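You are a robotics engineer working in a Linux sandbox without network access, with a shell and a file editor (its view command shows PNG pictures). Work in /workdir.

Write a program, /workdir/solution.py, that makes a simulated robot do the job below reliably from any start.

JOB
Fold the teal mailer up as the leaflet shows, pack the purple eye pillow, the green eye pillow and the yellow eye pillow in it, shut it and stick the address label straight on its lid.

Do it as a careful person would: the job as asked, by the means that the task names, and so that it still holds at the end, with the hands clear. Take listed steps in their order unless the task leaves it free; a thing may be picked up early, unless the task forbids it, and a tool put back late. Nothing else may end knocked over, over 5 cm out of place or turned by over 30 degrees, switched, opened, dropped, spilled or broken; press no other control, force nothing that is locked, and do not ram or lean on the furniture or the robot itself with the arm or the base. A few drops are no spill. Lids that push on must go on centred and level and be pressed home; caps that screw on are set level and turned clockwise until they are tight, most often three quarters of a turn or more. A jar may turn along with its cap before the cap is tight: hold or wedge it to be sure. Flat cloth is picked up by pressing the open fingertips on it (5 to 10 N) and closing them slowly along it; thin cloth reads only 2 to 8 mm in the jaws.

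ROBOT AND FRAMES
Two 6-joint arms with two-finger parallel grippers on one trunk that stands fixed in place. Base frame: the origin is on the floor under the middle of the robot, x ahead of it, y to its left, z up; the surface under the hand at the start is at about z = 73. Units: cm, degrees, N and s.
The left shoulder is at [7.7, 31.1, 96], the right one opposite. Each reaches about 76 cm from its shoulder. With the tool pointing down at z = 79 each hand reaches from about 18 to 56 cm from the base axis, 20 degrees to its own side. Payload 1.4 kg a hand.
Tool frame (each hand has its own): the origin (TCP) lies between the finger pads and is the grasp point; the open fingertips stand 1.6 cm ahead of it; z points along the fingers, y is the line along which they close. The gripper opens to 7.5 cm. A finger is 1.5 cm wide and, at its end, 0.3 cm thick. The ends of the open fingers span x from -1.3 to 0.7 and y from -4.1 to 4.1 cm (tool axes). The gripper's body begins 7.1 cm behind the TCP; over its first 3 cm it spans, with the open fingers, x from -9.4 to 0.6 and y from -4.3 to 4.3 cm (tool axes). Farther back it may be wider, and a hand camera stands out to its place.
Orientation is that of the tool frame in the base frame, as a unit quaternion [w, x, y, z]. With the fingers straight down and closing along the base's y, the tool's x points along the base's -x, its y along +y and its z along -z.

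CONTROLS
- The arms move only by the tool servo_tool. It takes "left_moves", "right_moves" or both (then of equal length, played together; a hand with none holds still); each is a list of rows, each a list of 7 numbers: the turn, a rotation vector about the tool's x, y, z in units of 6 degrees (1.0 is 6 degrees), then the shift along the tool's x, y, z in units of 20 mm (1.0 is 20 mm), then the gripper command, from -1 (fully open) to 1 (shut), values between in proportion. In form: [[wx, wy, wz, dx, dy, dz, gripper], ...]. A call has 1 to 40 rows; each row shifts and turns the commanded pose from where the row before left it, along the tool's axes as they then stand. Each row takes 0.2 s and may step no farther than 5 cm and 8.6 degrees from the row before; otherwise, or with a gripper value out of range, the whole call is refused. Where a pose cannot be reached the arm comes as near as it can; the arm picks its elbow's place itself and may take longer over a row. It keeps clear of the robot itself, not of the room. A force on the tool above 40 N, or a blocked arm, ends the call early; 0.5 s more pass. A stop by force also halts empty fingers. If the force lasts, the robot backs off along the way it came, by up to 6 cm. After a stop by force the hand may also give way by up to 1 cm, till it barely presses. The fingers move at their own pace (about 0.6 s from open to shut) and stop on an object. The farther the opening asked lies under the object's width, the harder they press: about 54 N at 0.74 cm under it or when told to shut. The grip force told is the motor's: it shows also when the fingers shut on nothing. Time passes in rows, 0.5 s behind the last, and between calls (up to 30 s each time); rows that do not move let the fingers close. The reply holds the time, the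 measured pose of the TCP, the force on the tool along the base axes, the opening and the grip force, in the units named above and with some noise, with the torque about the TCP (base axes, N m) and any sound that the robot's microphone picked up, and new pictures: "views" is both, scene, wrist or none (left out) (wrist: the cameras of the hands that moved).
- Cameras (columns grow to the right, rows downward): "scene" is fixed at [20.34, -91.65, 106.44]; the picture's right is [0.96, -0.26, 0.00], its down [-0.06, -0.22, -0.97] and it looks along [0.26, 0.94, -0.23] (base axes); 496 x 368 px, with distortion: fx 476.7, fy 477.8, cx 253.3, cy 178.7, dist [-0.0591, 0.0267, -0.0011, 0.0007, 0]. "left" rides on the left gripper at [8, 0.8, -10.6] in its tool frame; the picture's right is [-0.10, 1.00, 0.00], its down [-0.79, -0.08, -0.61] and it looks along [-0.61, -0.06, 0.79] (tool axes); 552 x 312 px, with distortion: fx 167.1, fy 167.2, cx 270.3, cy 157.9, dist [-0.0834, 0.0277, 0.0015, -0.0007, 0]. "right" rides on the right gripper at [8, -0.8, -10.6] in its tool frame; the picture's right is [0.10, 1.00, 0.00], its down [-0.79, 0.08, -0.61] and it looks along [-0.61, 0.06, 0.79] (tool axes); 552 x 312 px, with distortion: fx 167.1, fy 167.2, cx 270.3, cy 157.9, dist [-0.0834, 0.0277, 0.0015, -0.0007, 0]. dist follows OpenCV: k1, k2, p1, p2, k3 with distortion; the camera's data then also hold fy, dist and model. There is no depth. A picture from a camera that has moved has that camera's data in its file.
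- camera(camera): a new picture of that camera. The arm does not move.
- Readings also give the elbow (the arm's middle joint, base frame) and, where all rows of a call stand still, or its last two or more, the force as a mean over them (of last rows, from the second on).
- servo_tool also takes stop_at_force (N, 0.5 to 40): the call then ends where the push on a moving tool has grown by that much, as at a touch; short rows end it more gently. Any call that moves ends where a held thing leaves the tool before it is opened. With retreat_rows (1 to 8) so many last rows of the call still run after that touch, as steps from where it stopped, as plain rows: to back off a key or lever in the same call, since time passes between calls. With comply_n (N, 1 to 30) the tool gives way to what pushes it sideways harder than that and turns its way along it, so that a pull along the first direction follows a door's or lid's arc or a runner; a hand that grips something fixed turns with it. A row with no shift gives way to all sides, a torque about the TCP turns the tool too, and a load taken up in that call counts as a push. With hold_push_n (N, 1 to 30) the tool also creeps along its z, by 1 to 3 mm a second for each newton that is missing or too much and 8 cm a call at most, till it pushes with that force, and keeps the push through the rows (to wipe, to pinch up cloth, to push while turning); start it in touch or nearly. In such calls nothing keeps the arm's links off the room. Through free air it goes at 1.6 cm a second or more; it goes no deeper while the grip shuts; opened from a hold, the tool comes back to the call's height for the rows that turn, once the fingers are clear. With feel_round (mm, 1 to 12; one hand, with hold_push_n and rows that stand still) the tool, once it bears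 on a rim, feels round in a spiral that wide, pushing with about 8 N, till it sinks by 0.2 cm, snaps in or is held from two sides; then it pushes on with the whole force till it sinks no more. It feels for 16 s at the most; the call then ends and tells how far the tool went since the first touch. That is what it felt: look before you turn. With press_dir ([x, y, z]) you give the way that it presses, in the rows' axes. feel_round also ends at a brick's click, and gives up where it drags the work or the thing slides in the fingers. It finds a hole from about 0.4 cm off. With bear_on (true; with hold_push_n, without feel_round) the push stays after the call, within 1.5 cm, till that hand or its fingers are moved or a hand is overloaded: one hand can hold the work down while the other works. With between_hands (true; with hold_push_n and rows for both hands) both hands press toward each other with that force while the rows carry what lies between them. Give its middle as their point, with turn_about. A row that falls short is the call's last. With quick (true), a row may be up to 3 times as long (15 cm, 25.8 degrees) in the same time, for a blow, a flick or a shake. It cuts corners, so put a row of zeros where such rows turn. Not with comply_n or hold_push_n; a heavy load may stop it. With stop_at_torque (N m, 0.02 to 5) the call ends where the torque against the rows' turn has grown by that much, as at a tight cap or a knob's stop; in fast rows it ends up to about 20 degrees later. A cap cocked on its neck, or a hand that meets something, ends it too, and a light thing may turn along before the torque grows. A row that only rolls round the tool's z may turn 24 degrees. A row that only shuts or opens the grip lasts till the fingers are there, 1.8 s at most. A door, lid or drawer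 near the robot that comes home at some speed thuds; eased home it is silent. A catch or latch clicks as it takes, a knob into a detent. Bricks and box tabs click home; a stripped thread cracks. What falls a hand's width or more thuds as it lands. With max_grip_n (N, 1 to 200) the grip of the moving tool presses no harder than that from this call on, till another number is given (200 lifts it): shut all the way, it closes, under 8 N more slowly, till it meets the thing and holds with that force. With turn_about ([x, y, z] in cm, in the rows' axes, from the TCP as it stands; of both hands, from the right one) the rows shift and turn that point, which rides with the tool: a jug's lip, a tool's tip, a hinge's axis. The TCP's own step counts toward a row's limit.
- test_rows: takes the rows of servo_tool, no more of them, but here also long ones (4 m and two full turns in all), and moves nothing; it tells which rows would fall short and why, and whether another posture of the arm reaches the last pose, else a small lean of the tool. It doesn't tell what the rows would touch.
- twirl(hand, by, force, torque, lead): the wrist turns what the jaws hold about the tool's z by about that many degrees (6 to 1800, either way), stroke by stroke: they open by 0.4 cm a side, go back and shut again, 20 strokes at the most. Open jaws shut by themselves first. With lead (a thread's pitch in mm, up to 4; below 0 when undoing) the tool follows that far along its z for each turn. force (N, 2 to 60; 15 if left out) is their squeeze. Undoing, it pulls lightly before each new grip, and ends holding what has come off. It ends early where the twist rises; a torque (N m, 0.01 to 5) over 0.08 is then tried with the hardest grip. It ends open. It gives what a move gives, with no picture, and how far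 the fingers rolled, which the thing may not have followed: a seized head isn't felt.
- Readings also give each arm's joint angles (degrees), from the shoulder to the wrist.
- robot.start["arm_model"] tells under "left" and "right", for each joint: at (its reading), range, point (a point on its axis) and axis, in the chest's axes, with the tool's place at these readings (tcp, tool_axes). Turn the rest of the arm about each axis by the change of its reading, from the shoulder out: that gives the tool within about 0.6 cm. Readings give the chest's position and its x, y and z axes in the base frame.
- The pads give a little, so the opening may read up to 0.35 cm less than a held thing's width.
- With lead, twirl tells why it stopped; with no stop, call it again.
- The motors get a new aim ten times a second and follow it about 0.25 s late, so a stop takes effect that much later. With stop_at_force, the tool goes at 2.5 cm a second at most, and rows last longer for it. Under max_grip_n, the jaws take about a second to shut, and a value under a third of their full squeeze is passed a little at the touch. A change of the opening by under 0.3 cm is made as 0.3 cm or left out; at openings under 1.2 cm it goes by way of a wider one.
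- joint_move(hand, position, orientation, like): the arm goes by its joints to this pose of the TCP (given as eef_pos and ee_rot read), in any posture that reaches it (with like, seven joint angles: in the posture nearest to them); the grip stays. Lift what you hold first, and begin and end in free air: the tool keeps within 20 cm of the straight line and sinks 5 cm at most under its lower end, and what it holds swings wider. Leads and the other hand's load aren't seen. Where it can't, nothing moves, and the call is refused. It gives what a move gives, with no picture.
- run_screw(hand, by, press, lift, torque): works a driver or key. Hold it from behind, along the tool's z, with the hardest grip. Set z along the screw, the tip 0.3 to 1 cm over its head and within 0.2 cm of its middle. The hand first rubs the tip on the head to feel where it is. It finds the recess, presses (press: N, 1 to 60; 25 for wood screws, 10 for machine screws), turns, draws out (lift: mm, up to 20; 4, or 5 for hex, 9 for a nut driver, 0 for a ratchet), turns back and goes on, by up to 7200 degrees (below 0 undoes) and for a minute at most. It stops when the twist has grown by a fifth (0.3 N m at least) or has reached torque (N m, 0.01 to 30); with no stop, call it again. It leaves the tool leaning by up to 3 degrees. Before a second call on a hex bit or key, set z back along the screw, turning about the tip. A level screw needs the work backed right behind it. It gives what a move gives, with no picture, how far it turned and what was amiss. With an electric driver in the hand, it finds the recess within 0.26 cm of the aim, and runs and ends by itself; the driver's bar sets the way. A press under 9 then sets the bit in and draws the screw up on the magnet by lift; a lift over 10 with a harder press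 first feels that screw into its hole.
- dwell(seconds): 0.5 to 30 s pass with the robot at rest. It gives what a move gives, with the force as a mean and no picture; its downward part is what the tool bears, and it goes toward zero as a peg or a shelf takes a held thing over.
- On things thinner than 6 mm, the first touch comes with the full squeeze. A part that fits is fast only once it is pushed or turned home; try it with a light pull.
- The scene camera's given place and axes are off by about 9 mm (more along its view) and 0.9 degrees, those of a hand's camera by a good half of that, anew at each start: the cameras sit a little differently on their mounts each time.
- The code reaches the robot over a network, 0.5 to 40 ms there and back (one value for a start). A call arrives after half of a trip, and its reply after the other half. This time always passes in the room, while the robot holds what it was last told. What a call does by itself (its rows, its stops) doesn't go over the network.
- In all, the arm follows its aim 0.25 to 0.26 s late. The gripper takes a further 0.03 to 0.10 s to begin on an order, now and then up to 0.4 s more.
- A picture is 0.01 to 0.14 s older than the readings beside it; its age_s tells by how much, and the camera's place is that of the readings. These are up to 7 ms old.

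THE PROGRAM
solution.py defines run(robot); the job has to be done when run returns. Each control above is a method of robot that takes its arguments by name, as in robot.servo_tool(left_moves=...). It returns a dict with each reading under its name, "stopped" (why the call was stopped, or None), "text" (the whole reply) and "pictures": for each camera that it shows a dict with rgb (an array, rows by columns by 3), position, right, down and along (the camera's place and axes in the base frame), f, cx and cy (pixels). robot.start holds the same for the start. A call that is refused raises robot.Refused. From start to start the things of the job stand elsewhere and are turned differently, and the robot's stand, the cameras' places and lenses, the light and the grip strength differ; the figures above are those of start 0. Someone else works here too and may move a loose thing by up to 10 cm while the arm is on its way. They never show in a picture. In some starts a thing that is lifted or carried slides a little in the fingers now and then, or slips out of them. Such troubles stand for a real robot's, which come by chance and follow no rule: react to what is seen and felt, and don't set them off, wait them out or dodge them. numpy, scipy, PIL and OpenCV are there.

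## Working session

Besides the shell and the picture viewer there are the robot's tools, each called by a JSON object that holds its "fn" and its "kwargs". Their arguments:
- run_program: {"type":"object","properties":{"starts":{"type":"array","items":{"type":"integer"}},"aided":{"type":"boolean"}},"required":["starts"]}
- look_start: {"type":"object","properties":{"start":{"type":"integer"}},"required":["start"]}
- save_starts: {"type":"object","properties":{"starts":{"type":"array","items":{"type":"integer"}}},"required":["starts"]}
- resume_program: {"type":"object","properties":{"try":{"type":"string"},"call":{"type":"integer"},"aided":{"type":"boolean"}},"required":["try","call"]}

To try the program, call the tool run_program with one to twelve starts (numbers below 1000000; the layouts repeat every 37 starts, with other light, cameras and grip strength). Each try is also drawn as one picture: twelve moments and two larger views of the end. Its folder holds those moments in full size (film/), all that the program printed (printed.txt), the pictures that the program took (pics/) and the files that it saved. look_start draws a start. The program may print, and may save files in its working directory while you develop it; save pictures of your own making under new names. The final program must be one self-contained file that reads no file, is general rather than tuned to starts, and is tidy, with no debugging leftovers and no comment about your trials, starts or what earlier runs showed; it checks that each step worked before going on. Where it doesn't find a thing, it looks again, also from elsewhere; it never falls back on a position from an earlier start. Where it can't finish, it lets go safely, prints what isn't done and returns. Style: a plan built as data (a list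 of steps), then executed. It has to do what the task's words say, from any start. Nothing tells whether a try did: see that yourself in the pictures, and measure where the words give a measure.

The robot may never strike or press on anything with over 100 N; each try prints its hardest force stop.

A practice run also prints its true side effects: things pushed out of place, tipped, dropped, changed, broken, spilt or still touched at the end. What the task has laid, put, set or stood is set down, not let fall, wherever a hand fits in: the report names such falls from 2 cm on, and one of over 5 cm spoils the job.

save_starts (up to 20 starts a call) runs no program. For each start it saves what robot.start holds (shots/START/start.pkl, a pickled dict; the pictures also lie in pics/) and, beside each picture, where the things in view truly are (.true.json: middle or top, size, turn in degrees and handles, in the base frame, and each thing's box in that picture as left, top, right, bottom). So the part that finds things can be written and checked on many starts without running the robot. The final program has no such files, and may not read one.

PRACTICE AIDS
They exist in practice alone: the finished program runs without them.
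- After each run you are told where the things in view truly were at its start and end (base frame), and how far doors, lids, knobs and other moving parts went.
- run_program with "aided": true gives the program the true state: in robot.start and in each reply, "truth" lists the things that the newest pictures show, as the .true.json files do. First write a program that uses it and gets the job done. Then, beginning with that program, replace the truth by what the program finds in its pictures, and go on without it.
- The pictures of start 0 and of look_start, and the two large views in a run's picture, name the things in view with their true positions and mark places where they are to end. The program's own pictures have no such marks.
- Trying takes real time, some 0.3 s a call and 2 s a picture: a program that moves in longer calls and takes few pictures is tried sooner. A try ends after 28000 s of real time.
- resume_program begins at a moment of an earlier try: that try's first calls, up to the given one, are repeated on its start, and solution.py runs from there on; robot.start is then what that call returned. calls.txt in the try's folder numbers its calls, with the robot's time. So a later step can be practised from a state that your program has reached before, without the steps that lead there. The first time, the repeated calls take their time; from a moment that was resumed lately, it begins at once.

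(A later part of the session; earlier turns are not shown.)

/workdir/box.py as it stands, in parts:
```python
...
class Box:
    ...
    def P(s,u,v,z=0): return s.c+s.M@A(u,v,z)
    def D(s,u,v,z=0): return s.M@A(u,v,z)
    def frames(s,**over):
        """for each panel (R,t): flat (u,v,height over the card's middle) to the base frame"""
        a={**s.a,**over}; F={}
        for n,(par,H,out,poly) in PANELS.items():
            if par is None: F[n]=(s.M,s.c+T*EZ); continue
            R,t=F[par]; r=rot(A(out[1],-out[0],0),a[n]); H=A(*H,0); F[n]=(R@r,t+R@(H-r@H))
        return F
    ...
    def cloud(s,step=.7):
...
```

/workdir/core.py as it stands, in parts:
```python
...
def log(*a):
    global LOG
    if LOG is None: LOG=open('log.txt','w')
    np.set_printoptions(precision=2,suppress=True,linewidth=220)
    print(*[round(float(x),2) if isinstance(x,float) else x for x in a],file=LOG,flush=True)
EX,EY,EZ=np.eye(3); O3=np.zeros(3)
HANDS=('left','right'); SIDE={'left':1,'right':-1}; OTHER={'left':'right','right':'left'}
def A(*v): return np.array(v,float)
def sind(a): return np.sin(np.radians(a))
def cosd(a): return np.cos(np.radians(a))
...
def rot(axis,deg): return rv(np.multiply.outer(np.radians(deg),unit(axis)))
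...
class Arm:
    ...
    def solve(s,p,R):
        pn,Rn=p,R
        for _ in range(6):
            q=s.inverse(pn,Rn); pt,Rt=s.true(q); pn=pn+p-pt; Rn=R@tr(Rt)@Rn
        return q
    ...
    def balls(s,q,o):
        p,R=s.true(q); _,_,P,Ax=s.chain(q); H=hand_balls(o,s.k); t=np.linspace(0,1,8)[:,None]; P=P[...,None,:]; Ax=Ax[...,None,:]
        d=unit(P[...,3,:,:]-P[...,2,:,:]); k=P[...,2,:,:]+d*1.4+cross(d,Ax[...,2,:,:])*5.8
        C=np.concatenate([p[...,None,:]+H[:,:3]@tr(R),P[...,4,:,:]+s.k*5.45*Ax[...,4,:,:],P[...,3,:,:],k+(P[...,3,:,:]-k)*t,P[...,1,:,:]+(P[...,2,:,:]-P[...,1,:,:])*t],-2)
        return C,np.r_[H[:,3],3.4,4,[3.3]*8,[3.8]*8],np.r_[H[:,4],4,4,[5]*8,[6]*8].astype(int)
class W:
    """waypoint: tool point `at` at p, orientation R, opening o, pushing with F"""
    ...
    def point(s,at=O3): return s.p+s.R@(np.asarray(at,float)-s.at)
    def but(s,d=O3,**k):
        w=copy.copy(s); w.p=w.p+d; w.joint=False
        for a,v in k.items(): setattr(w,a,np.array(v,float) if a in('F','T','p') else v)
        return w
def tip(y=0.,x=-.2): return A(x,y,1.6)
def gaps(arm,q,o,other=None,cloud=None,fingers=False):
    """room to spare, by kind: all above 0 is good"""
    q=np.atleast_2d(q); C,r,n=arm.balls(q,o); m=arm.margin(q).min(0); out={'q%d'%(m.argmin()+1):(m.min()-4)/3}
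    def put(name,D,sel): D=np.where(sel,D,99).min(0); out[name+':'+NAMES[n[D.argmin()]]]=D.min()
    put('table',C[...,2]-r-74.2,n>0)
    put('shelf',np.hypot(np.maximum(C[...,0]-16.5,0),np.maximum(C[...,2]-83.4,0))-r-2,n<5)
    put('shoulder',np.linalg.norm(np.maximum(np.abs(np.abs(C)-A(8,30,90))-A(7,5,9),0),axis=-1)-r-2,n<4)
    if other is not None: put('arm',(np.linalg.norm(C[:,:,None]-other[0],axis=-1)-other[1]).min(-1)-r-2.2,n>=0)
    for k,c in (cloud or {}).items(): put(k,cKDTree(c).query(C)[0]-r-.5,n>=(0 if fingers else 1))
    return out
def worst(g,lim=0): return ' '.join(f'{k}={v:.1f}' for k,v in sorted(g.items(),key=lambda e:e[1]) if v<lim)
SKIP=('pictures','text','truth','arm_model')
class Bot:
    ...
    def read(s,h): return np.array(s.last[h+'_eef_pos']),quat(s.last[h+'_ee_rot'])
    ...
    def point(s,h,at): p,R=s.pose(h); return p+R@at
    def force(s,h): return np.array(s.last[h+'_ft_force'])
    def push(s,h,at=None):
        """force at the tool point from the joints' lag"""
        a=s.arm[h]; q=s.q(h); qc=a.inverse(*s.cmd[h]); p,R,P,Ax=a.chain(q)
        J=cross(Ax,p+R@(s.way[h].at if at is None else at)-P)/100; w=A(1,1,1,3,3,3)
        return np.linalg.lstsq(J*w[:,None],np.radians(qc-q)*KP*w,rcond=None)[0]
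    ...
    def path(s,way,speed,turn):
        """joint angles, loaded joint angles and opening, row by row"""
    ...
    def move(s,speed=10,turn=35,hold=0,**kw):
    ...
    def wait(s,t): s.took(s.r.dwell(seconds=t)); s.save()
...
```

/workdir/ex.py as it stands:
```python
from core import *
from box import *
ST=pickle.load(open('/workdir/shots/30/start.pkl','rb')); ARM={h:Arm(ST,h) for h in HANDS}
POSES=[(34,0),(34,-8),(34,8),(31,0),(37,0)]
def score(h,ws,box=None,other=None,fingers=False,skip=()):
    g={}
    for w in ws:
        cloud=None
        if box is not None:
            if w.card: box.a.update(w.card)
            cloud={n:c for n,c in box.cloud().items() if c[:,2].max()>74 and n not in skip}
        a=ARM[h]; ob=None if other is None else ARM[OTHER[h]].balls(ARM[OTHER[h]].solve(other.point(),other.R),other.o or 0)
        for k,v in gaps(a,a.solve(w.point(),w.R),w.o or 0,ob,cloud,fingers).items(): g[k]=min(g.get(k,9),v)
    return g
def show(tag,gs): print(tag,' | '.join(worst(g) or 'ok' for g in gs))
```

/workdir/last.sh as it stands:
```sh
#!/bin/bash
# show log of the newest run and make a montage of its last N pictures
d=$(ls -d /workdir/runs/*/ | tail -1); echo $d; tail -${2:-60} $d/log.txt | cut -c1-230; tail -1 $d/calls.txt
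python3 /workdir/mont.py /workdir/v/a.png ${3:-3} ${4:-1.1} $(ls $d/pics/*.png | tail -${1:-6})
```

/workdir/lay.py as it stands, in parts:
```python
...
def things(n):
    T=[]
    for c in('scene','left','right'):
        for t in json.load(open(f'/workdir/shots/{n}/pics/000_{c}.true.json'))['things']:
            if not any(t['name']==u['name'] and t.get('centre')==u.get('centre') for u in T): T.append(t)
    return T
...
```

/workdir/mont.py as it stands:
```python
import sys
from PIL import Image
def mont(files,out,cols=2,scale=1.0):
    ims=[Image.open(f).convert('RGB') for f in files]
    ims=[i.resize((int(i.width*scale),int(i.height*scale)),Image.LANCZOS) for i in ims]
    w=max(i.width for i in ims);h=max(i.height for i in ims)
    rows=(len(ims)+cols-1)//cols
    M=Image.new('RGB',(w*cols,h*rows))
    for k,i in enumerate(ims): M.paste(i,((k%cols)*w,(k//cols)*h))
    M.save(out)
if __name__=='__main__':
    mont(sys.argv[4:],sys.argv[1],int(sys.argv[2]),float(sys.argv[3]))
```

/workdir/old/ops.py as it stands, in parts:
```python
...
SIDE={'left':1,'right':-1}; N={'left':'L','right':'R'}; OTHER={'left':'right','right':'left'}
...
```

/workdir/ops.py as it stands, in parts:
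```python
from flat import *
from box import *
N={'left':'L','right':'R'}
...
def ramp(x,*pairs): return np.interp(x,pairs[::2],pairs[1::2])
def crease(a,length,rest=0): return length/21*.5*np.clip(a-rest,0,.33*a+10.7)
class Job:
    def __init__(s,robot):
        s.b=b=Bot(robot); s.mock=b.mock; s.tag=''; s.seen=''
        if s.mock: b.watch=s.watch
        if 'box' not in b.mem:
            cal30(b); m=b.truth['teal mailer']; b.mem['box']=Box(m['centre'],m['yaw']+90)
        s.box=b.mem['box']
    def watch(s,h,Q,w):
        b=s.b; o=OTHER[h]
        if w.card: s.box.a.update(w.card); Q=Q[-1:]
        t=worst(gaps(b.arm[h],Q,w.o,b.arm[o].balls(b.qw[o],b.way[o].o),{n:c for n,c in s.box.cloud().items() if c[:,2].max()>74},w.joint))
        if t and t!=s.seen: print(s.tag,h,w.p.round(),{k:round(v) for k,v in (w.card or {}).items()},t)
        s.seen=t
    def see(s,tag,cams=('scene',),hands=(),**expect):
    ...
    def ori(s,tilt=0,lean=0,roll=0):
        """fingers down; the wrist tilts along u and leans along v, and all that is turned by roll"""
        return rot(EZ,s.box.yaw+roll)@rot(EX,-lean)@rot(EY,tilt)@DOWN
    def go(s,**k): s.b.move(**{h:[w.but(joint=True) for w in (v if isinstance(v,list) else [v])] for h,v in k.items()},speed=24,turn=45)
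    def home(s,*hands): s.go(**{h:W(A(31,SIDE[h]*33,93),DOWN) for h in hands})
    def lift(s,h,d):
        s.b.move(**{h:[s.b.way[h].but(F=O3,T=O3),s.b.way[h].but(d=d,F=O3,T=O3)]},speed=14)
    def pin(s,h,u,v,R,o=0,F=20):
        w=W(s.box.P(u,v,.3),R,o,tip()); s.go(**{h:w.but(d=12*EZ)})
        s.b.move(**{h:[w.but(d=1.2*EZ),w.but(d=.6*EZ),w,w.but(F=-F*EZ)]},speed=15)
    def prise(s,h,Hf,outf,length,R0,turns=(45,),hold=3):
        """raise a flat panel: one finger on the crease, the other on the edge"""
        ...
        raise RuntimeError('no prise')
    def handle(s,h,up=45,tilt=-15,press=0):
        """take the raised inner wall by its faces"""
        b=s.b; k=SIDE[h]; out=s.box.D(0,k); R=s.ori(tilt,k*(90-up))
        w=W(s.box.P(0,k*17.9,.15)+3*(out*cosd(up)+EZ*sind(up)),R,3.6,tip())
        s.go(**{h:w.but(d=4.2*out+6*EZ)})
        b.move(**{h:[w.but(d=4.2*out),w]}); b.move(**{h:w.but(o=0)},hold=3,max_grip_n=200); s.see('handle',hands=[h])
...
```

View /workdir/v/a.png

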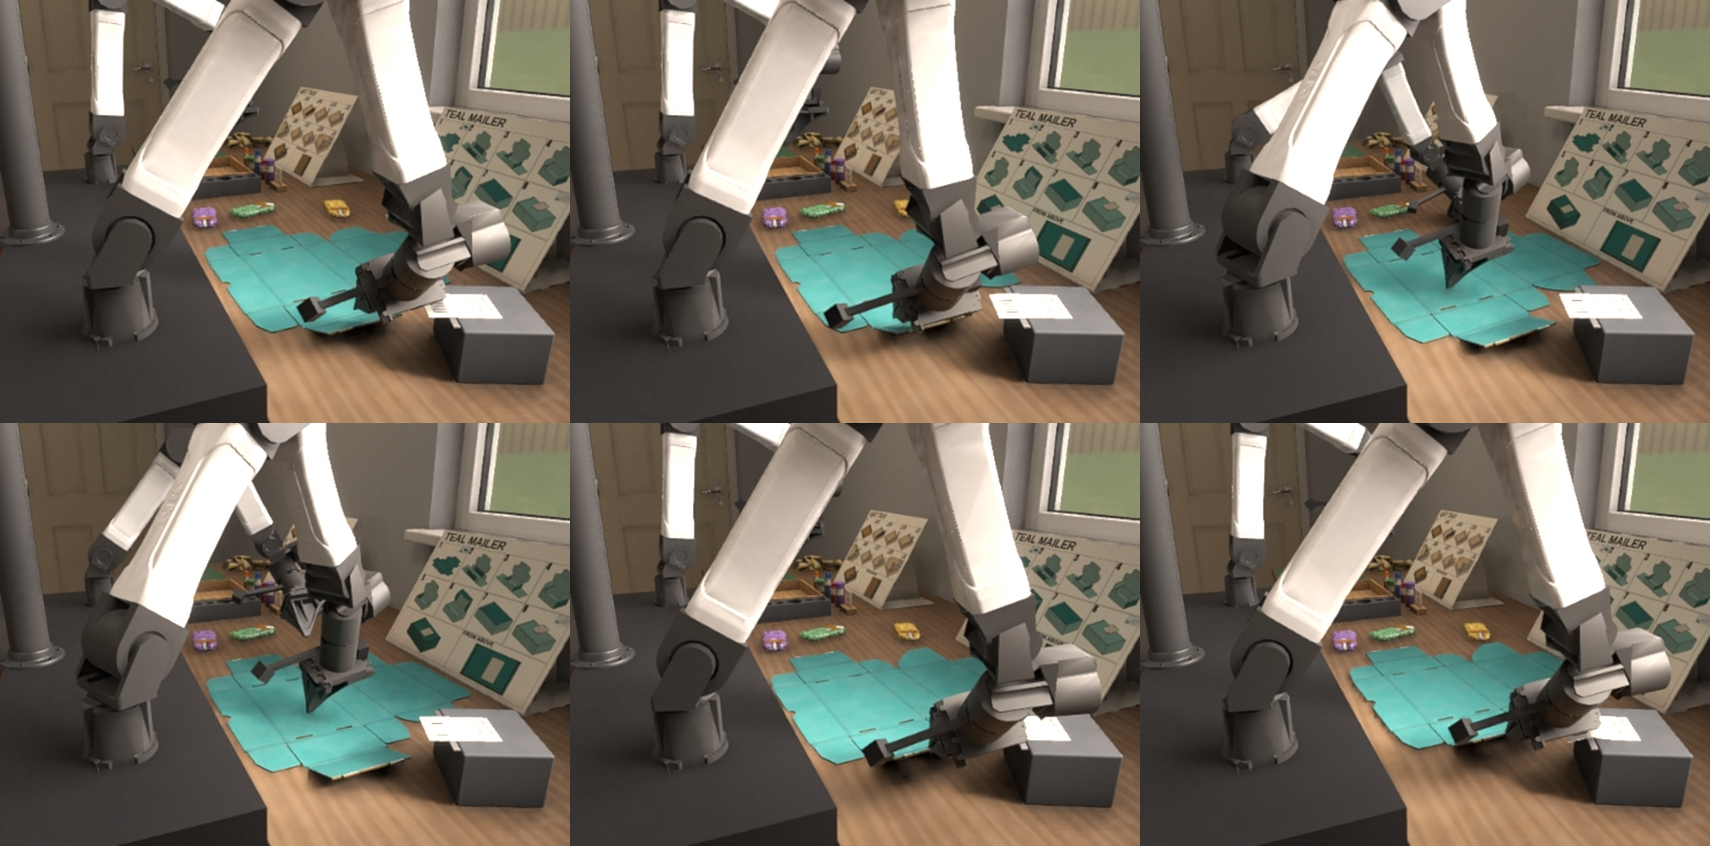

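```bash
cd /workdir; cat > solution.py <<'E'
import sys; sys.path.insert(0,'/workdir')
from ops import *
def run(robot):
    s=Job(robot); b=s.b; P=s.box.P
    w=W(P(19.5,17,.3),s.ori(-16,58),0,tip())
    for x in [w.but(d=5*EZ),w.but(d=2*EZ),w.but(d=EZ),w,w.but(F=-3*EZ),w.but(p=P(19.5,15.5,.3),F=-3*EZ),w.but(p=P(19.5,14,.3),F=-3*EZ),w.but(p=P(19.5,13,.3),F=-3*EZ)]:
        ok=b.move(left=x,speed=8); log(x.p,b.point('left',tip()),b.force('left'),b.push('left'),b.last['left_torque'],b.q('left'))
        if not ok: break
    s.see('x',('left','scene'))
E
```

```text
(no output)
```

{"fn": "resume_program", "kwargs": {"try": "030_start30", "call": 44, "aided": true}}

```text
start 30: the program ran to its end; ended at 77 s after 10 calls; force stops 0; side effects: order box is still touched; picture: runs/031_start30/film.png
truly, at the start (base frame, cm): teal mailer middle [36.7, -0.6, 73.1], turned -88.0 degrees; eye pillow middle [27.8, 32.5, 73.9], turned 168.0 degrees; teal mailer inside top [37.1, -0.6, 73.3], turned -88.0 degrees; eye pillow middle [40.8, 34.3, 73.9], turned -74.0 degrees; eye pillow middle [60.6, 27.5, 73.9], turned 162.0 degrees; address label middle [46.6, -32.0, 80.5], turned -115.0 degrees; foam insert middle [36.7, 53.5, 75.3], turned -89.0 degrees; teal mailer front wall middle [26.8, -1.0, 73.1], turned to 0.0 degrees (shut 90.0, open 0.0); teal mailer right front ear middle [27.5, -14.5, 73.1], turned to -0.0 degrees (shut 90.0, open 0.0); gift tray middle [36.7, 72.0, 75.1], turned -90.0 degrees; teal mailer right outer wall middle [37.3, -14.7, 73.1], turned to 0.0 degrees (shut 90.0, open 0.0); teal mailer left front ear middle [26.3, 12.4, 73.1], turned to -0.0 degrees (shut 90.0, open 0.0); teal mailer right wall top middle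 [37.4, -18.3, 73.1], turned to 0.0 degrees (shut 90.0, open 0.0); teal mailer left outer wall middle [36.1, 13.5, 73.1], turned to 0.0 degrees (shut 90.0, open 0.0); teal mailer back wall middle [46.6, -0.2, 73.1], turned to -0.0 degrees (shut 90.0, open 0.0); teal mailer right inner wall middle [37.6, -21.8, 73.1], turned to 0.0 degrees (shut 90.0, open 0.0)
truly, at the end (base frame, cm): teal mailer middle [36.3, -3.4, 73.1], turned -84.0 degrees; eye pillow middle [27.8, 32.5, 73.9], turned 168.0 degrees; teal mailer inside top [36.7, -3.3, 73.3], turned -84.0 degrees; eye pillow middle [40.8, 34.3, 73.9], turned -74.0 degrees; eye pillow middle [60.6, 27.5, 73.9], turned 162.0 degrees; address label middle [46.6, -32.0, 80.5], turned -115.0 degrees; teal mailer left lid wing middle [54.8, 10.5, 73.8], turned to 14.8 degrees (shut 90.0, open 0.0); teal mailer right outer wall middle [37.6, -17.4, 73.2], turned to 0.2 degrees (shut 90.0, open 0.0); teal mailer left back ear middle [44.7, 11.0, 73.2], turned to 0.1 degrees (shut 90.0, open 0.0); teal mailer front wall middle [26.5, -4.3, 73.2], turned to 0.1 degrees (shut 90.0, open 0.0); teal mailer back wall middle [46.2, -2.4, 73.1], turned to 0.0 degrees (shut 90.0, open 0.0); teal mailer right front ear middle [27.9, -17.7, 73.2], turned to 0.0 degrees (shut 90.0, open 0.0); teal mailer right wall top middle [38.0, -21.0, 73.2], turned to -1.4 degrees (shut 90.0, open 0.0); teal mailer right back ear middle [47.3, -15.9, 73.2], turned to 0.0 degrees (shut 90.0, open 0.0); teal mailer right inner wall middle [38.3, -24.3, 74.3], turned to 21.3 degrees (shut 90.0, open 0.0); teal mailer lid middle [55.8, -1.5, 73.2], turned to 0.0 degrees (shut 90.0, open 0.0)
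truly, parts that move: teal mailer front wall turns from 90 (shut) to 0 (open) degrees: 0 at the start, 0 to 0.1 on the way, 0.1 at the end; teal mailer right front ear turns from 90 (shut) to 0 (open) degrees: -0 at the start, -0 to -0 on the way, 0 at the end; teal mailer right outer wall turns from 90 (shut) to 0 (open) degrees: 0 at the start, -0.2 to 0.2 on the way, 0.2 at the end; teal mailer left front ear turns from 90 (shut) to 0 (open) degrees: -0 at the start, -0 to -0 on the way, -0 at the end; teal mailer right wall top turns from 90 (shut) to 0 (open) degrees: 0 at the start, -3.7 to 4.5 on the way, -1.4 at the end; teal mailer left outer wall turns from 90 (shut) to 0 (open) degrees: 0 at the start, 0 to 0.1 on the way, 0.1 at the end; teal mailer back wall turns from 90 (shut) to 0 (open) degrees: -0 at the start, -0.1 to -0 on the way, 0 at the end; teal mailer right inner wall turns from 90 (shut) to 0 (open) degrees: 0 at the start, 0 to 54.3 on the way, 21.3 at the end
```

```bash
cd /workdir; ./last.sh 2 30 2 1.5
```

```text
/workdir/runs/031_start30/
resumed True
[53.92 15.55 78.3 ] [53.74 15.63 78.26] [-0.1  0.2  0.7] [ 0.37 -0.36 -0.51] [0.04, 0.04, 0.0] [-2.11 50.67 99.5  -6.22 38.29 33.22]
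[53.92 15.55 75.3 ] [53.88 15.51 75.43] [-0.2  0.3  0.4] [ 0.52 -0.12 -0.46] [0.0, 0.01, -0.01] [ -1.95  55.47  98.49 -10.36  38.24  33.19]
[53.92 15.55 74.3 ] [53.89 15.64 74.31] [-1.1  0.4  0.4] [ 0.55 -0.46 -0.35] [0.0, 0.01, 0.03] [ -2.11  57.35  98.05 -11.75  38.23  33.26]
[53.92 15.55 73.3 ] [53.81 15.49 73.4 ] [-1.8  0.6  1.4] [ 0.64 -0.16 -0.49] [-0.02, 0.02, -0.03] [ -1.92  58.86  97.65 -12.79  38.22  33.17]
[53.92 15.55 73.3 ] [53.81 15.66 73.03] [-0.1 -1.5  2.8] [ 0.38 -0.22 -2.72] [-0.02, 0.01, 0.0] [ -2.09  59.42  97.27 -12.48  38.38  33.04]
[54.07 14.05 73.3 ] [53.89 15.32 73.03] [-0.9  6.7  6.1] [ 3.34 -6.24 -5.8 ] [-0.01, 0.03, -0.03] [ -1.6   59.23  98.04 -14.17  39.29  35.75]
[54.23 12.56 73.3 ] [54.48 14.37 73.02] [1.1 2.3 0.5] [ 3.37 -7.7  -6.15] [-0.08, 0.04, -0.07] [ -0.16  59.37  98.04 -16.91  40.99  38.07]
[54.33 11.57 73.3 ] [54.88 13.23 73.02] [-1.7  6.7  7.5] [ 2.54 -6.68 -5.45] [0.03, 0.03, -0.01] [  1.56  59.31  97.78 -18.2   42.93  39.58]
[x] t=77.0 n=2 [36.3, -3.4, 73.1] -84.0 0 llwg=15 riw=21 rwt=-1
54 77.0 s camera
```

View /workdir/v/a.png

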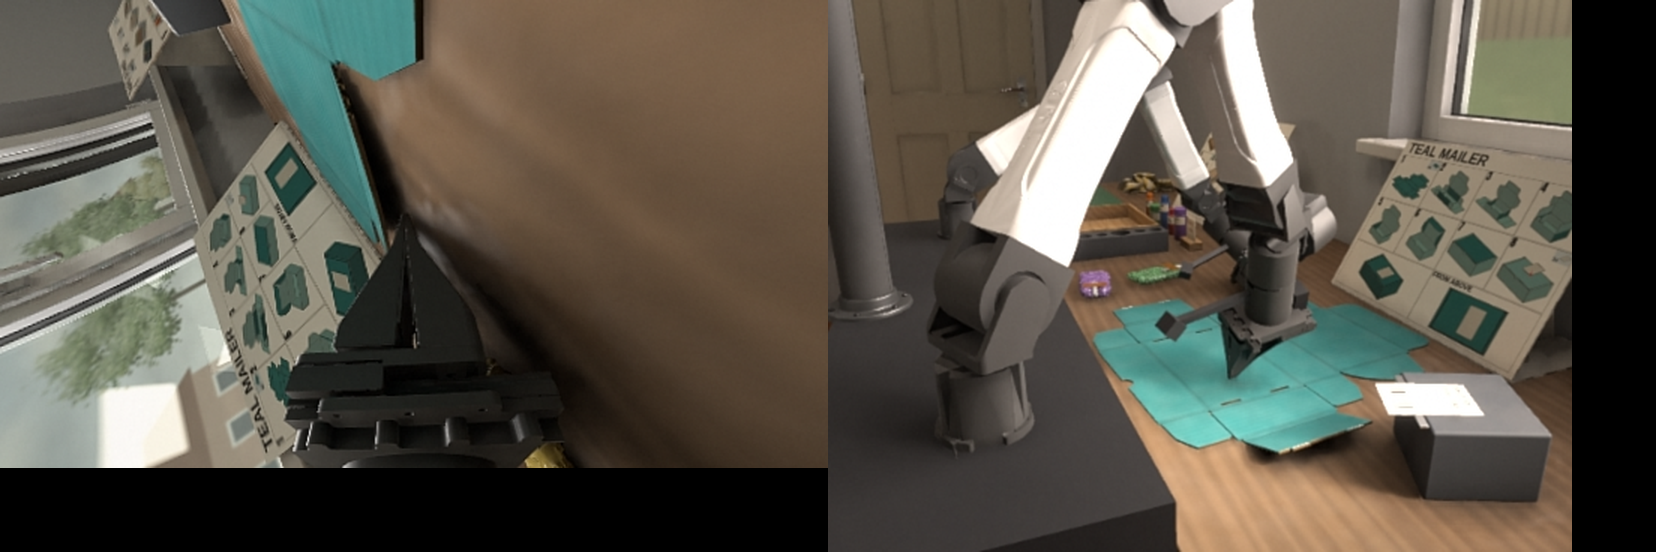

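```bash
cd /workdir; python3 - <<'E'
import re
s=open('core.py').read()
s=s.replace("def gaps(arm,q,o,other=None,cloud=None,fingers=False):","def gaps(arm,q,o,other=None,cloud=None,fingers=False,blocks={}):")
s=s.replace("    return out\ndef worst","    for k,b in blocks.items(): put(k,b.distance(C)-r-b.room,n>=0)\n    return out\ndef worst")
s=s.replace("def tip(y=0.","""class Block:
    def __init__(s,c,yaw,size,room=1.,lean=0): s.c=A(*c); s.R=rot(EZ,yaw)@rot(EY,lean); s.half=A(*size)/2; s.room=room; s.yaw=yaw
    def distance(s,P):
        d=np.abs((P-s.c)@s.R)-s.half; return np.linalg.norm(np.maximum(d,0),axis=-1)+np.minimum(d.max(-1),0)
def tip(y=0.""")
open('core.py','w').write(s)
E
cat >> lay.py <<'E'
def blocks(T):
    B={}
    for t in T:
        if t['name']=='eye pillow': B['pillow%d'%len(B)]=Block(t['centre'],t['yaw'],t['size'],0)
        if t['name']=='address label':
            B['label']=Block(t['centre'],t['yaw'],(6,9,.3)); B['feeder']=Block(A(*t['centre'][:2],76.75)+rot(EZ,t['yaw'])@A(0,3.8,0),t['yaw'],(12,12,7.5))
        if t['name']=='foam insert': B['foam']=Block(t['centre'],t['yaw'],t['size'])
    return B
E
cat > /tmp/e2.py <<'E'
import sys; sys.path.insert(0,'/workdir')
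from ex import *
from lay import things,blocks
DOWN=np.diag([-1.,1,-1])
def ori(bx,tilt,lean,roll): return rot(EZ,bx.yaw+roll)@rot(EX,-lean)@rot(EY,tilt)@DOWN
def G(h,ws,B):
    a=ARM[h]; q=a.solve(np.array([w.point() for w in ws]),np.array([w.R for w in ws])); return gaps(a,q,ws[0].o,blocks=B)
for n in range(37):
    T=things(n); m=[t for t in T if t['name']=='teal mailer'][0]; bx=Box(m['centre'],m['yaw']+90); B=blocks(T); line=f"{n} {m['centre'][:2]} {bx.yaw:.0f}"+('' if 'feeder' in B else ' nofeeder')
    for h in HANDS:
        k=SIDE[h]; out=bx.D(0,k); res=[]
        for roll in(0,180):
          f=1 if roll==0 else -1
          for tilt in(-15,-25,-35,-45,12,25):
            for u in(0,1.3,-1.3):
                ws=[W(bx.P(u,k*17.4,.3),ori(bx,tilt,-k*f*l,roll),7.5,tip(-k*f*3.9)) for l in(0,25,45)]
                g=G(h,ws,B); res.append((min(min(g.values()),.5),-len(res),(roll,tilt,u),worst(g)))
        r=max(res); line+=f'\n    {h[0]} prise {r[2]} {r[3]}'; res=[]
        for up in(45,55):
         for roll in(0,180):
          f=1 if roll==0 else -1
          for tilt in(-15,-25,0,-35,-45,12,25):
            for u in(0,-4.5,4.5):
                w=W(bx.P(u,k*17.9,.15)+3*(out*cosd(up)+EZ*sind(up)),ori(bx,tilt,k*f*(90-up),roll),3.6,tip())
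                g=G(h,[w,w.but(d=out*3.5)],B); res.append((min(min(g.values()),.5),-len(res),(up,roll,tilt,u),worst(g)))
        r=max(res); line+=f'   handle {r[2]} {r[3]}'
    print(line.replace('\n   ',' |'))
E
python3 /tmp/e2.py
```

```text
0 [36.6, -9.5] 4 | l prise (0, -15, 0)    handle (45, 0, -15, 0)  | r prise (0, -15, 0)    handle (45, 0, -45, 0) 
1 [40.3, 2.3] -20 | l prise (0, -15, 0)    handle (45, 0, -15, 0)  | r prise (0, -15, 0)    handle (45, 0, -15, 4.5) 
2 [34.6, -10.1] 14 | l prise (180, 12, 1.3) q6=-0.5   handle (45, 0, 0, 4.5)  | r prise (0, -15, 0)    handle (45, 0, -15, 0) 
3 [34.8, -10.9] -10 | l prise (0, -15, 0)    handle (45, 0, -15, 0)  | r prise (0, 12, 0)    handle (45, 0, -15, 4.5) 
4 [40.0, -2.2] 28 | l prise (180, 12, 1.3)    handle (55, 0, 0, 4.5)  | r prise (0, -15, 0)    handle (55, 0, -45, -4.5) feeder:finger=-2.2 label:plate=-0.9
5 [35.6, 0.4] -10 | l prise (0, -15, 0)    handle (45, 0, -15, 0)  | r prise (0, -15, 1.3)    handle (45, 0, -15, 4.5) 
6 [41.7, -7.8] 0 | l prise (0, -15, 0)    handle (45, 0, -15, 0)  | r prise (0, -15, 0)    handle (45, 0, -15, 0) 
7 [32.4, 4.1] 7 | l prise (0, 12, 0)    handle (45, 0, -15, 4.5)  | r prise (0, -15, 0)    handle (45, 0, -15, 0) 
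8 [31.2, 3.9] 6 | l prise (0, 12, 0)    handle (45, 0, 0, 4.5)  | r prise (0, -15, 0)    handle (45, 0, -15, 0) 
9 [39.8, -2.5] -18 | l prise (0, -15, 0)    handle (45, 0, -15, 4.5)  | r prise (0, -15, 0)    handle (45, 0, -15, 4.5) 
10 [39.3, -5.0] 9 | l prise (0, -15, 0)    handle (45, 0, -15, 0)  | r prise (0, -15, 0)    handle (45, 0, -15, 0) 
11 [36.5, 5.3] 31 | l prise (0, 12, 0)    handle (55, 0, 25, 4.5)  | r prise (0, -15, 0)    handle (45, 0, -25, 4.5) 
12 [37.3, -7.7] -5 | l prise (0, -15, 0)    handle (45, 0, -15, 0)  | r prise (0, -15, 0)    handle (45, 0, -15, 0) 
13 [37.0, -2.6] -7 | l prise (0, -35, -1.3)    handle (45, 0, -15, -4.5)  | r prise (0, -15, 0)    handle (45, 0, -15, 0) 
14 [43.4, -1.7] -34 | l prise (0, -15, 0)    handle (45, 0, -25, -4.5)  | r prise (0, -15, 0)    handle (45, 0, 0, 4.5) 
15 [39.5, -2.0] 12 | l prise (0, -15, 0)    handle (45, 0, -15, 0)  | r prise (0, -15, 0)    handle (45, 0, -15, 0) 
16 [31.7, -3.7] -29 | l prise (0, -15, 0)    handle (45, 0, -15, 0)  | r prise (0, 25, 1.3)    handle (55, 0, 25, 4.5) shoulder:camera=-1.1
17 [29.9, -15.7] 1 | l prise (0, -15, 1.3) shelf:camera=-1.2 q4=-0.8   handle (45, 0, -15, 4.5)  | r prise (0, -15, 1.3) shelf:camera=-0.6   handle (45, 0, -35, 4.5) 
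18 [41.2, -0.6] 1 | l prise (0, -15, 0)    handle (45, 0, -15, 0)  | r prise (0, -15, -1.3)    handle (45, 0, -25, -4.5) 
19 [41.3, -10.7] 0 | l prise (0, -15, 0)    handle (45, 0, -15, 0)  | r prise (0, -15, 0)    handle (45, 0, -15, 0) 
20 [27.5, -1.3] -4 | l prise (0, 12, 0)    handle (45, 0, -15, 4.5)  | r prise (0, 12, 0)    handle (45, 0, 0, 4.5) 
21 [41.7, 3.5] -20 | l prise (0, -15, 0)    handle (45, 0, -15, 0)  | r prise (0, -15, 0)    handle (45, 0, -15, 4.5) 
22 [29.2, -10.7] 17 | l prise (0, 12, -1.3) q4=-1.2   handle (45, 0, 25, 4.5)  | r prise (0, -15, 0)    handle (45, 0, -15, 0) 
23 [43.5, -7.7] -27 | l prise (0, -15, 0)    handle (45, 0, -15, -4.5)  | r prise (0, -15, 0)    handle (45, 0, -15, 4.5) 
24 [39.4, -7.6] 18 | l prise (0, -25, 1.3)    handle (45, 0, -15, 4.5)  | r prise (0, -15, 0)    handle (45, 0, -15, -4.5) 
25 [33.7, -12.6] 16 | l prise (180, 12, 1.3) shelf:plate=-1.2   handle (45, 0, 12, 4.5)  | r prise (0, -25, 0)    handle (45, 0, -15, -4.5) 
26 [35.0, -18.6] 3 | l prise (0, -35, 1.3)    handle (45, 0, -15, 0)  | r prise (0, -15, 0)    handle (45, 0, -25, 0) 
27 [32.0, 13.1] -2 | l prise (0, -15, 1.3)    handle (45, 0, -15, 4.5)  | r prise (0, -15, 1.3)    handle (45, 0, -15, 4.5) 
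28 [40.1, -12.3] -20 | l prise (0, -15, 0)    handle (45, 0, -15, 0)  | r prise (0, -15, 0)    handle (45, 0, -15, 4.5) 
29 [33.3, -7.6] 20 | l prise (0, 12, -1.3) q4=-1.2   handle (45, 0, 25, 4.5)  | r prise (0, -15, -1.3)    handle (45, 0, -25, -4.5) 
30 [36.7, -0.6] 2 | l prise (0, -15, 0)    handle (45, 0, -15, 0)  | r prise (0, -15, 0)    handle (45, 0, -15, -4.5) 
31 [41.4, -1.9] -15 | l prise (0, -15, 0)    handle (45, 0, -15, 0)  | r prise (0, -15, 0)    handle (45, 0, -15, 0) 
32 [31.5, 7.9] 16 | l prise (0, 12, 0)    handle (45, 0, 12, 4.5)  | r prise (0, -15, 0)    handle (45, 0, -15, -4.5) 
33 [36.3, 3.8] 17 | l prise (0, 12, 0)    handle (45, 0, 0, 4.5)  | r prise (0, -15, 0)    handle (45, 0, -15, -4.5) 
34 [39.2, -6.7] -24 | l prise (0, -15, 0)    handle (45, 0, -15, 0)  | r prise (0, 12, 0)    handle (45, 0, 0, 4.5) 
35 [40.0, 0.9] -34 | l prise (0, -15, 0)    handle (45, 0, -25, 0)  | r prise (180, -15, -1.3) q4=-0.4   handle (45, 0, 25, 4.5) 
36 [33.1, -8.2] -19 | l prise (0, -15, 0)    handle (45, 0, -15, 0)  | r prise (0, 12, 0)    handle (45, 0, 12, 4.5) 
```

```bash
cd /workdir; python3 - <<'E'
s=open('ops.py').read()
a=s.index("    def handle(")
s=s[:a]+'''    def room(s,h,ws,other=None,card=True):
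        b=s.b; arm=b.arm[h]; g={}; keep=dict(s.box.a); o=OTHER[h]
        ob=b.arm[o].balls(b.arm[o].solve(other.point(),other.R),other.o) if other else None
        for w in ws:
            s.box.a.update(w.card or {})
            for k,v in gaps(arm,arm.solve(w.point(),w.R),w.o,ob,s.standing() if card else None,False,s.blocks).items(): g[k]=min(g.get(k,9),v)
        s.box.a.update(keep); return g
    def standing(s): return {n:c for n,c in s.box.cloud().items() if c[:,2].max()>74}
    def choose(s,h,make,*choices,**kw):
        best=None
        for c in itertools.product(*choices):
            g=s.room(h,make(*c),**kw); m=min(g.values())
            if best is None or m>best[0]+.1: best=m,c,g
            if m>.2: break
        log('  choose',s.tag,best[1],worst(best[2])); return best[1]
    def touch(s,h,w):
        """how far under the point w the table is felt"""
        b=s.b; b.move(**{h:[w.but(d=1.3*EZ),w.but(d=.3*EZ),w.but(F=-3*EZ)]},speed=10,hold=1); d=(b.point(h,w.at)-w.p)[2]; log('  touch',d); return d*EZ
    def handle(s,h):
        """take the raised inner wall by its faces"""
        b=s.b; k=SIDE[h]; out=s.box.D(0,k); s.tag='handle'
        def make(up,tilt,u):
            w=W(s.box.P(u,k*17.9,.15)+3*(out*cosd(up)+EZ*sind(up)),s.ori(tilt,k*(90-up)),3.6,tip()); return [w.but(d=4*out),w]
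        a,w=make(*s.choose(h,make,(45,55),(-15,-25,0,-35,12,25),(0,-4.5,4.5),card=False)); s.go(**{h:a.but(d=9*EZ)})
        b.move(**{h:[a,w]}); b.move(**{h:w.but(o=0)},hold=3,max_grip_n=200); s.see('handle',hands=[h])
    def shift(s,h,x,y):
        b=s.b; w=b.way[h]; r=rot(EZ,-s.box.yaw); t=A(x,y,73)
        b.move(**{h:w.but(p=t+r@(w.p-s.box.c),R=r@w.R)},speed=5,turn=12); s.box.c[:]=t; s.box.yaw=0; s.see('moved',hands=[h])
    def let_go(s,h):
        b=s.b; k=SIDE[h]; out=s.box.D(0,k); w=b.way[h].but(o=3.6,F=O3)
        b.move(**{h:w},hold=1); b.move(**{h:[w.but(d=4*out),w.but(d=4*out+9*EZ)]})
    def lid_at(s,a,r=8.7,v=8.7,rest=0):
        e=s.box.D(cosd(a),0,sind(a)); n=s.box.D(sind(a),0,-cosd(a))
        return W(s.box.P(6.65,v,.15)+r*e+ramp(a,0,.5,60,1.1)*n,s.ori(ramp(a,45,-16,80,-7,95,-7,140,-25),ramp(a,5,58,22,66,50,66,80,58,140,45)),0,tip(),-n*crease(a,21,rest)/r,card={'back':a})
    def raise_lid(s):
        b=s.b; P=s.box.P; s.tag='raise'
        s.pin('right',0,-5,s.ori(-10,-20))
        w=W(P(19.5,16.7,.3),s.ori(-16,58),0,tip()); s.go(left=w.but(d=10*EZ)); d=s.touch('left',w)+.35*EZ
        b.move(left=[w.but(d=d),w.but(p=P(19.5,13.2,.3)+d)],speed=5); s.see('under',hands=['left'])
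        b.move(left=[s.lid_at(10,12,12),s.lid_at(22,10,10)]+[s.lid_at(a) for a in range(35,86,10)],speed=8); b.wait(3); s.see('up',hands=HANDS)
        b.move(left=[s.lid_at(a,rest=46) for a in(70,55,42)]+[s.lid_at(38,v=18,rest=46).but(card=None)]); s.box.a['back']=46
        s.lift('left',10*EZ+5*EY); s.home('left'); s.lift('right',2*EZ); s.see('free',back=46)
    def push_away(s,x):
        b=s.b; s.tag='push'; w=W(s.box.P(4,0,1.1),s.ori(-20),7.5,tip(0,-.9))
        b.move(right=[w.but(d=EZ),w,w.but(p=s.box.P(7.1,0,1.1))]); s.box.c[0]=x; s.box.yaw=0
        b.move(right=w.but(p=s.box.P(7.1,0,1.1),R=s.ori(-20)),speed=4); s.lift('right',9*EZ-4*EX); s.see('pushed')
    def front_at(s,a,rest=0,r=4.8):
        e=s.box.D(-cosd(a),0,sind(a)); n=s.box.D(-sind(a),0,-cosd(a))
        return W(s.box.P(-6.65,-6,.15)+r*e+.4*n,s.ori(-10,ramp(a,20,8,60,15,170,5),90),0,tip(),-n*crease(a,21,rest)/r,card={'front':a})
    def front(s):
        b=s.b; P=s.box.P; s.tag='front'
        s.prise('right',(-6.65,-6),(-1,0),6.47,s.ori(-15,0,90),(45,)); s.box.a['front']=18
        w=W(P(-13.9,-6,.7),s.ori(-10,8,90),0,tip()); s.go(right=w.but(d=7*EZ))
        s.pin('left',1.5,7,s.ori(-15,25))
        b.move(right=[w,w.but(p=P(-12.6,-6,.7))]+[s.front_at(a,18) for a in range(30,141,10)],speed=8); b.wait(4); s.see('over',hands=HANDS)
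        b.move(right=[s.front_at(a,83) for a in range(130,69,-15)],speed=8); s.lift('right',9*EZ); s.lift('left',12*EZ); s.home('left','right'); s.see('free',front=83)
    def back(s):
        b=s.b; a=s.box.a['back']; s.tag='back'; w=W(s.box.P(-3.5,-9.3,.3),s.ori(-12,-50),0,tip()); s.go(right=w.but(d=12*EZ))
        b.move(right=[w.but(d=1.2*EZ),w.but(d=.6*EZ),w,w.but(F=-20*EZ)],speed=15)
        w=s.lid_at(a-8,v=18,rest=a).but(card=None); s.go(left=w.but(d=8*EZ+4*EY))
        b.move(left=[w,s.lid_at(a-6,rest=a).but(card=None)]+[s.lid_at(x,rest=a) for x in np.linspace(a+5,146,10)],speed=6); b.wait(4); s.see('over',hands=HANDS)
        b.move(left=[s.lid_at(x,rest=83) for x in range(130,69,-15)],speed=8); s.box.a['back']=83
        b.move(left=s.lid_at(70,v=19,rest=83).but(card=None)); s.lift('right',12*EZ); s.home('left','right'); s.see('free',back=83)
    def hold_base(s,h):
        k=SIDE[h]; s.pin(h,-1.5,k*5,s.ori(-18,k*14))
    def ear_at(s,h,j,e,rest=0,r=4.3,z=2):
        k=SIDE[h]; n=('bear' if j>0 else 'fear')+N[h]; R,t=s.box.frames(**{n:e,'front':88,'back':88})[n]
        ori=s.ori(ramp(e,0,-8,60,-20,130,-35),k*ramp(e,0,45,130,35)) if j>0 else s.ori(8,0,k*90)
        return W(t+R@A(j*(6.65+z),k*(10.5+r),-.9),ori,0,tip(),R[:,2]*crease(e,6,rest)/r,card={n:e})
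    def ear(s,h,j,top=140):
        b=s.b; s.tag='ear'; n=('bear' if j>0 else 'fear')+N[h]; k=SIDE[h]; w=s.ear_at(h,j,-20).but(card=None,F=O3); away=9*EZ if j<0 else 7*EZ+7*k*EY; s.go(**{h:w.but(d=away)})
        b.move(**{h:[w]+[s.ear_at(h,j,e) for e in np.linspace(0,top,11)]},speed=7); b.wait(3); s.see('ear over',hands=HANDS)
        b.move(**{h:[s.ear_at(h,j,e,85) for e in(120,100,85)]+[s.ear_at(h,j,65,85).but(card=None)]}); s.lift(h,away); s.see('ear',**{n:85})
'''
s=s.replace("from flat import *","import itertools\nfrom flat import *\nfrom lay import blocks")
s=s.replace("        s.box=b.mem['box']\n","            b.mem['blocks']=blocks(robot.start['truth'])\n        s.box=b.mem['box']; s.blocks=b.mem['blocks']\n")
s=s.replace("{n:c for n,c in s.box.cloud().items() if c[:,2].max()>74},w.joint))","s.standing(),w.joint,s.blocks))")
open('ops.py','w').write(s)
E
cat > solution.py <<'E'
import sys; sys.path.insert(0,'/workdir')
from ops import *
def run(robot):
    j=Job(robot); j.home('left','right'); b=j.b; D=j.box.D; P=j.box.P
    j.prise('right',(0,-17.9),(0,-1),6.37,j.ori(-15),(45,50)); j.box.a['innerR']=29
    j.handle('right'); j.shift('right',34,2); j.let_go('right'); j.see('free')
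    j.prise('left',(19.6,9.7),(0,1),5.34,j.ori(-35),(38,))
    j.raise_lid(); j.push_away(40)
    j.front(); j.back()
    for h in HANDS:
        j.hold_base(OTHER[h]); j.ear(h,-1); j.ear(h,1); j.lift(OTHER[h],12*EZ); j.home(*HANDS)
E
python3 mock.py 30 | grep -v 'wingL:plate=-[01].[0-9]$'; grep choose /tmp/mock/log.txt
```

```text
 right [ 37. -18.  73.] {} label:finger=-0.2
 right [ 37. -18.  73.] {} label:finger=-0.3
 right [ 37. -18.  73.] {} label:finger=-0.2
handle right [ 30. -18.  75.] {} shelf:camera=-2.5 shoulder:camera=-1.0
raise left [54. 19. 73.] {} table:plate=-0.0
ear left [37. 11. 75.] {'fearL': 126} q6=-0.6
ear left [37. 10. 75.] {'fearL': 140} q6=-1.2
ear over left [37. 11. 75.] {'fearL': 120} q6=-0.3
ear right [37. -7. 75.] {'fearR': 126} q6=-0.5
ear right [37. -6. 75.] {'fearR': 140} q6=-1.1
ear over right [37. -7. 75.] {'fearR': 120} q6=-0.3
dry run: 92 calls 236 s
  choose handle (45, -15, -4.5) 
```

```bash
cd /workdir; sed -i 's/s.ori(8,0,k\*90)/s.ori(5,0,k*ramp(e,0,85,90,80,140,55))/' ops.py; sed -i "s/34,2)/36.5,2)/" solution.py; python3 mock.py 30 | grep -v 'wingL:plate=-[01].[0-9]$'; cat > lg.sh <<'E'
#!/bin/bash
d=$(ls -d /workdir/runs/*/|tail -1); grep -v settle $d/log.txt | tail -${1:-100} | cut -c1-190; tail -1 $d/calls.txt; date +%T
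E
chmod +x lg.sh
```

```text
 right [ 37. -18.  73.] {} label:finger=-0.2
 right [ 37. -18.  73.] {} label:finger=-0.3
 right [ 37. -18.  73.] {} label:finger=-0.2
handle right [ 32. -18.  75.] {} shelf:camera=-0.0
raise left [56. 19. 73.] {} pillow2:finger=-0.2 pillow8:finger=-0.2 pillow11:finger=-0.2 table:plate=-0.0
dry run: 92 calls 236 s
```

{"fn": "run_program", "kwargs": {"starts": [30], "aided": true}}

```text
start 30: the program crashed; ended at 138 s after 83 calls; force stops 0; side effects: none; picture: runs/032_start30/film.png
truly, at the start (base frame, cm): teal mailer middle [36.7, -0.6, 73.1], turned -88.0 degrees; eye pillow middle [27.8, 32.5, 73.9], turned 168.0 degrees; teal mailer inside top [37.1, -0.6, 73.3], turned -88.0 degrees; eye pillow middle [40.8, 34.3, 73.9], turned -74.0 degrees; eye pillow middle [60.6, 27.5, 73.9], turned 162.0 degrees; address label middle [46.6, -32.0, 80.5], turned -115.0 degrees; foam insert middle [36.7, 53.5, 75.3], turned -89.0 degrees; teal mailer front wall middle [26.8, -1.0, 73.1], turned to 0.0 degrees (shut 90.0, open 0.0); teal mailer right front ear middle [27.5, -14.5, 73.1], turned to -0.0 degrees (shut 90.0, open 0.0); gift tray middle [36.7, 72.0, 75.1], turned -90.0 degrees; teal mailer right outer wall middle [37.3, -14.7, 73.1], turned to 0.0 degrees (shut 90.0, open 0.0); teal mailer left front ear middle [26.3, 12.4, 73.1], turned to -0.0 degrees (shut 90.0, open 0.0); teal mailer right wall top middle [37.4, -18.3, 73.1], turned to 0.0 degrees (shut 90.0, open 0.0); teal mailer left outer wall middle [36.1, 13.5, 73.1], turned to 0.0 degrees (shut 90.0, open 0.0); teal mailer back wall middle [46.6, -0.2, 73.1], turned to -0.0 degrees (shut 90.0, open 0.0); teal mailer right inner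 wall middle [37.6, -21.8, 73.1], turned to 0.0 degrees (shut 90.0, open 0.0)
truly, at the end (base frame, cm): teal mailer middle [36.5, 1.8, 73.2], turned -93.0 degrees; eye pillow middle [27.8, 32.5, 73.9], turned 168.0 degrees; teal mailer inside top [36.9, 1.8, 73.3], turned -93.0 degrees; eye pillow middle [40.8, 34.3, 73.9], turned -74.0 degrees; eye pillow middle [60.8, 27.1, 73.9], turned 164.0 degrees; address label middle [46.6, -32.0, 80.5], turned -115.0 degrees; teal mailer front wall middle [26.6, 2.3, 73.2], turned to 0.0 degrees (shut 90.0, open 0.0); teal mailer right front ear middle [26.1, -11.2, 73.2], turned to 0.2 degrees (shut 90.0, open 0.0); teal mailer right outer wall middle [35.8, -12.2, 73.2], turned to 0.1 degrees (shut 90.0, open 0.0); teal mailer right wall top middle [35.7, -15.8, 73.2], turned to 0.8 degrees (shut 90.0, open 0.0); teal mailer right inner wall middle [35.5, -18.9, 74.8], turned to 28.6 degrees (shut 90.0, open 0.0); teal mailer left front ear middle [27.3, 15.8, 73.2], turned to 0.2 degrees (shut 90.0, open 0.0); teal mailer back wall middle [46.0, 1.4, 74.7], turned to 29.1 degrees (shut 90.0, open 0.0); teal mailer right back ear middle [45.2, -12.1, 74.7], turned to 0.1 degrees (shut 90.0, open 0.0); teal mailer left outer wall middle [37.1, 15.9, 73.2], turned to 0.0 degrees (shut 90.0, open 0.0); teal mailer left inner wall middle [37.4, 23.0, 73.2], turned to -0.0 degrees (shut 90.0, open 0.0)
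truly, parts that move: teal mailer front wall turns from 90 (shut) to 0 (open) degrees: 0 at the start, 0 to 13.1 on the way, 0 at the end; teal mailer right front ear turns from 90 (shut) to 0 (open) degrees: -0 at the start, -0 to 0.2 on the way, 0.2 at the end; teal mailer right outer wall turns from 90 (shut) to 0 (open) degrees: 0 at the start, -0.1 to 0.7 on the way, 0.1 at the end; teal mailer left front ear turns from 90 (shut) to 0 (open) degrees: -0 at the start, -0 to 0.2 on the way, 0.2 at the end; teal mailer right wall top turns from 90 (shut) to 0 (open) degrees: 0 at the start, -2.9 to 5.5 on the way, 0.8 at the end; teal mailer left outer wall turns from 90 (shut) to 0 (open) degrees: 0 at the start, 0 to 0.1 on the way, 0 at the end; teal mailer back wall turns from 90 (shut) to 0 (open) degrees: -0 at the start, -0.1 to 73.6 on the way, 29.1 at the end; teal mailer right inner wall turns from 90 (shut) to 0 (open) degrees: 0 at the start, 0 to 56.5 on the way, 28.6 at the end
Traceback (most recent call last):
  File "solution.py", line 9, in run
    j.front(); j.back()
    ~~~~~~~^^
  File "/workdir/ops.py", line 116, in front
    s.prise('right',(-6.65,-6),(-1,0),6.47,s.ori(-15,0,90),(45,)); s.box.a['front']=18
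    ~~~~~~~^^^^^^^^^^^^^^^^^^^^^^^^^^^^^^^^^^^^^^^^^^^^^^^^^^^^^^
  File "/workdir/ops.py", line 64, in prise
    raise RuntimeError('no prise')
RuntimeError: no prise
```

```bash
cd /workdir; ./lg.sh
```

```text
  pinch 6.51 6.37 [-0.01  0.45  0.1 ]
  pinch 5.82 6.37 [-0.08 -0.06  0.13]
[prised] t=33.9 n=1 [36.7, -0.7, 73.2] -88.0 0 riw=26
  choose handle (45, -15, -4.5) 
[handle] t=39.3 n=2 [36.6, -0.1, 73.2] -88.0 0 riw=41 rwt=3
     right err [-0.04  0.42  0.2 ] [1.2 0.1 0. ] push [-0.5 -2.1  0.8] o 0.21 55.7 q [ -8.  30. 140.  -1.  45.  -1.]
[moved] t=40.5 n=3 [36.7, 1.7, 73.2] -90.0 0 riw=41 rwt=4
     right err [0.07 0.23 0.25] [ 0.9 -0.1 -0.1] push [-0.1 -0.5 -0.5] o 0.21 55.6 q [ -3.  27. 146. -11.  47.   8.]
[free] t=43.5 n=4 [36.7, 1.7, 73.2] -90.0 0 riw=29 rwt=1
  pinch 5.61 5.34 [-0.58 -0.23 -0.23]
[prised] t=63.8 n=5 [36.8, 1.8, 73.2] -90.0 0 llwg=14 riw=29 rwt=1
  touch -0.02
[under] t=74.0 n=6 [36.8, 1.8, 73.1] -90.0 0 llwg=18 riw=29 rwt=1
     left err [-0.14  0.21 -0.17] [0.2 0.1 0.3] push [ 0.7 -1.2 -0. ] o 0.0 42.0 q [-2. 65. 81.  4. 36. 25.]
[up] t=81.1 n=7 [36.7, 1.8, 73.1] -90.0 0 bw=74 llwg=29 l=5 rwt=1
     left err [ 0.97  1.24 -0.47] [ 2.4 -1.7  1.5] push [-3.3 -4.3  0. ] o 0.0 42.0 q [  4.  40. 106.  10.  38.  22.]
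     right err [-0.5  -0.21 -0.3 ] [-0.8  0.7  0. ] push [  0.2   0.3 -21. ] o 0.0 41.8 q [ 34.  39. 113.  10.  82.  34.]
[free] t=90.9 n=8 [36.7, 1.8, 73.2] -90.0 0 bw=32 riw=29 rwt=1
[pushed] t=95.9 n=9 [38.3, 2.0, 76.7] -91.0 32 bw=31 rwt=1
  pinch 7.22 6.47 [ 0.23 -0.09  0.02]
  slipped
[again] t=111.9 n=10 [37.2, 2.0, 73.1] -91.0 0 bw=30 riw=29
  pinch 6.49 6.47 [-0.01 -0.1   0.03]
  slipped
[again] t=121.8 n=11 [36.8, 1.9, 73.2] -92.0 0 bw=30 riw=29
  pinch 6.51 6.47 [-0.07 -0.23  0.05]
  slipped
[again] t=138.1 n=12 [36.5, 1.8, 73.2] -93.0 0 bw=29 riw=29
83 138.1 s camera
20:26:12
```

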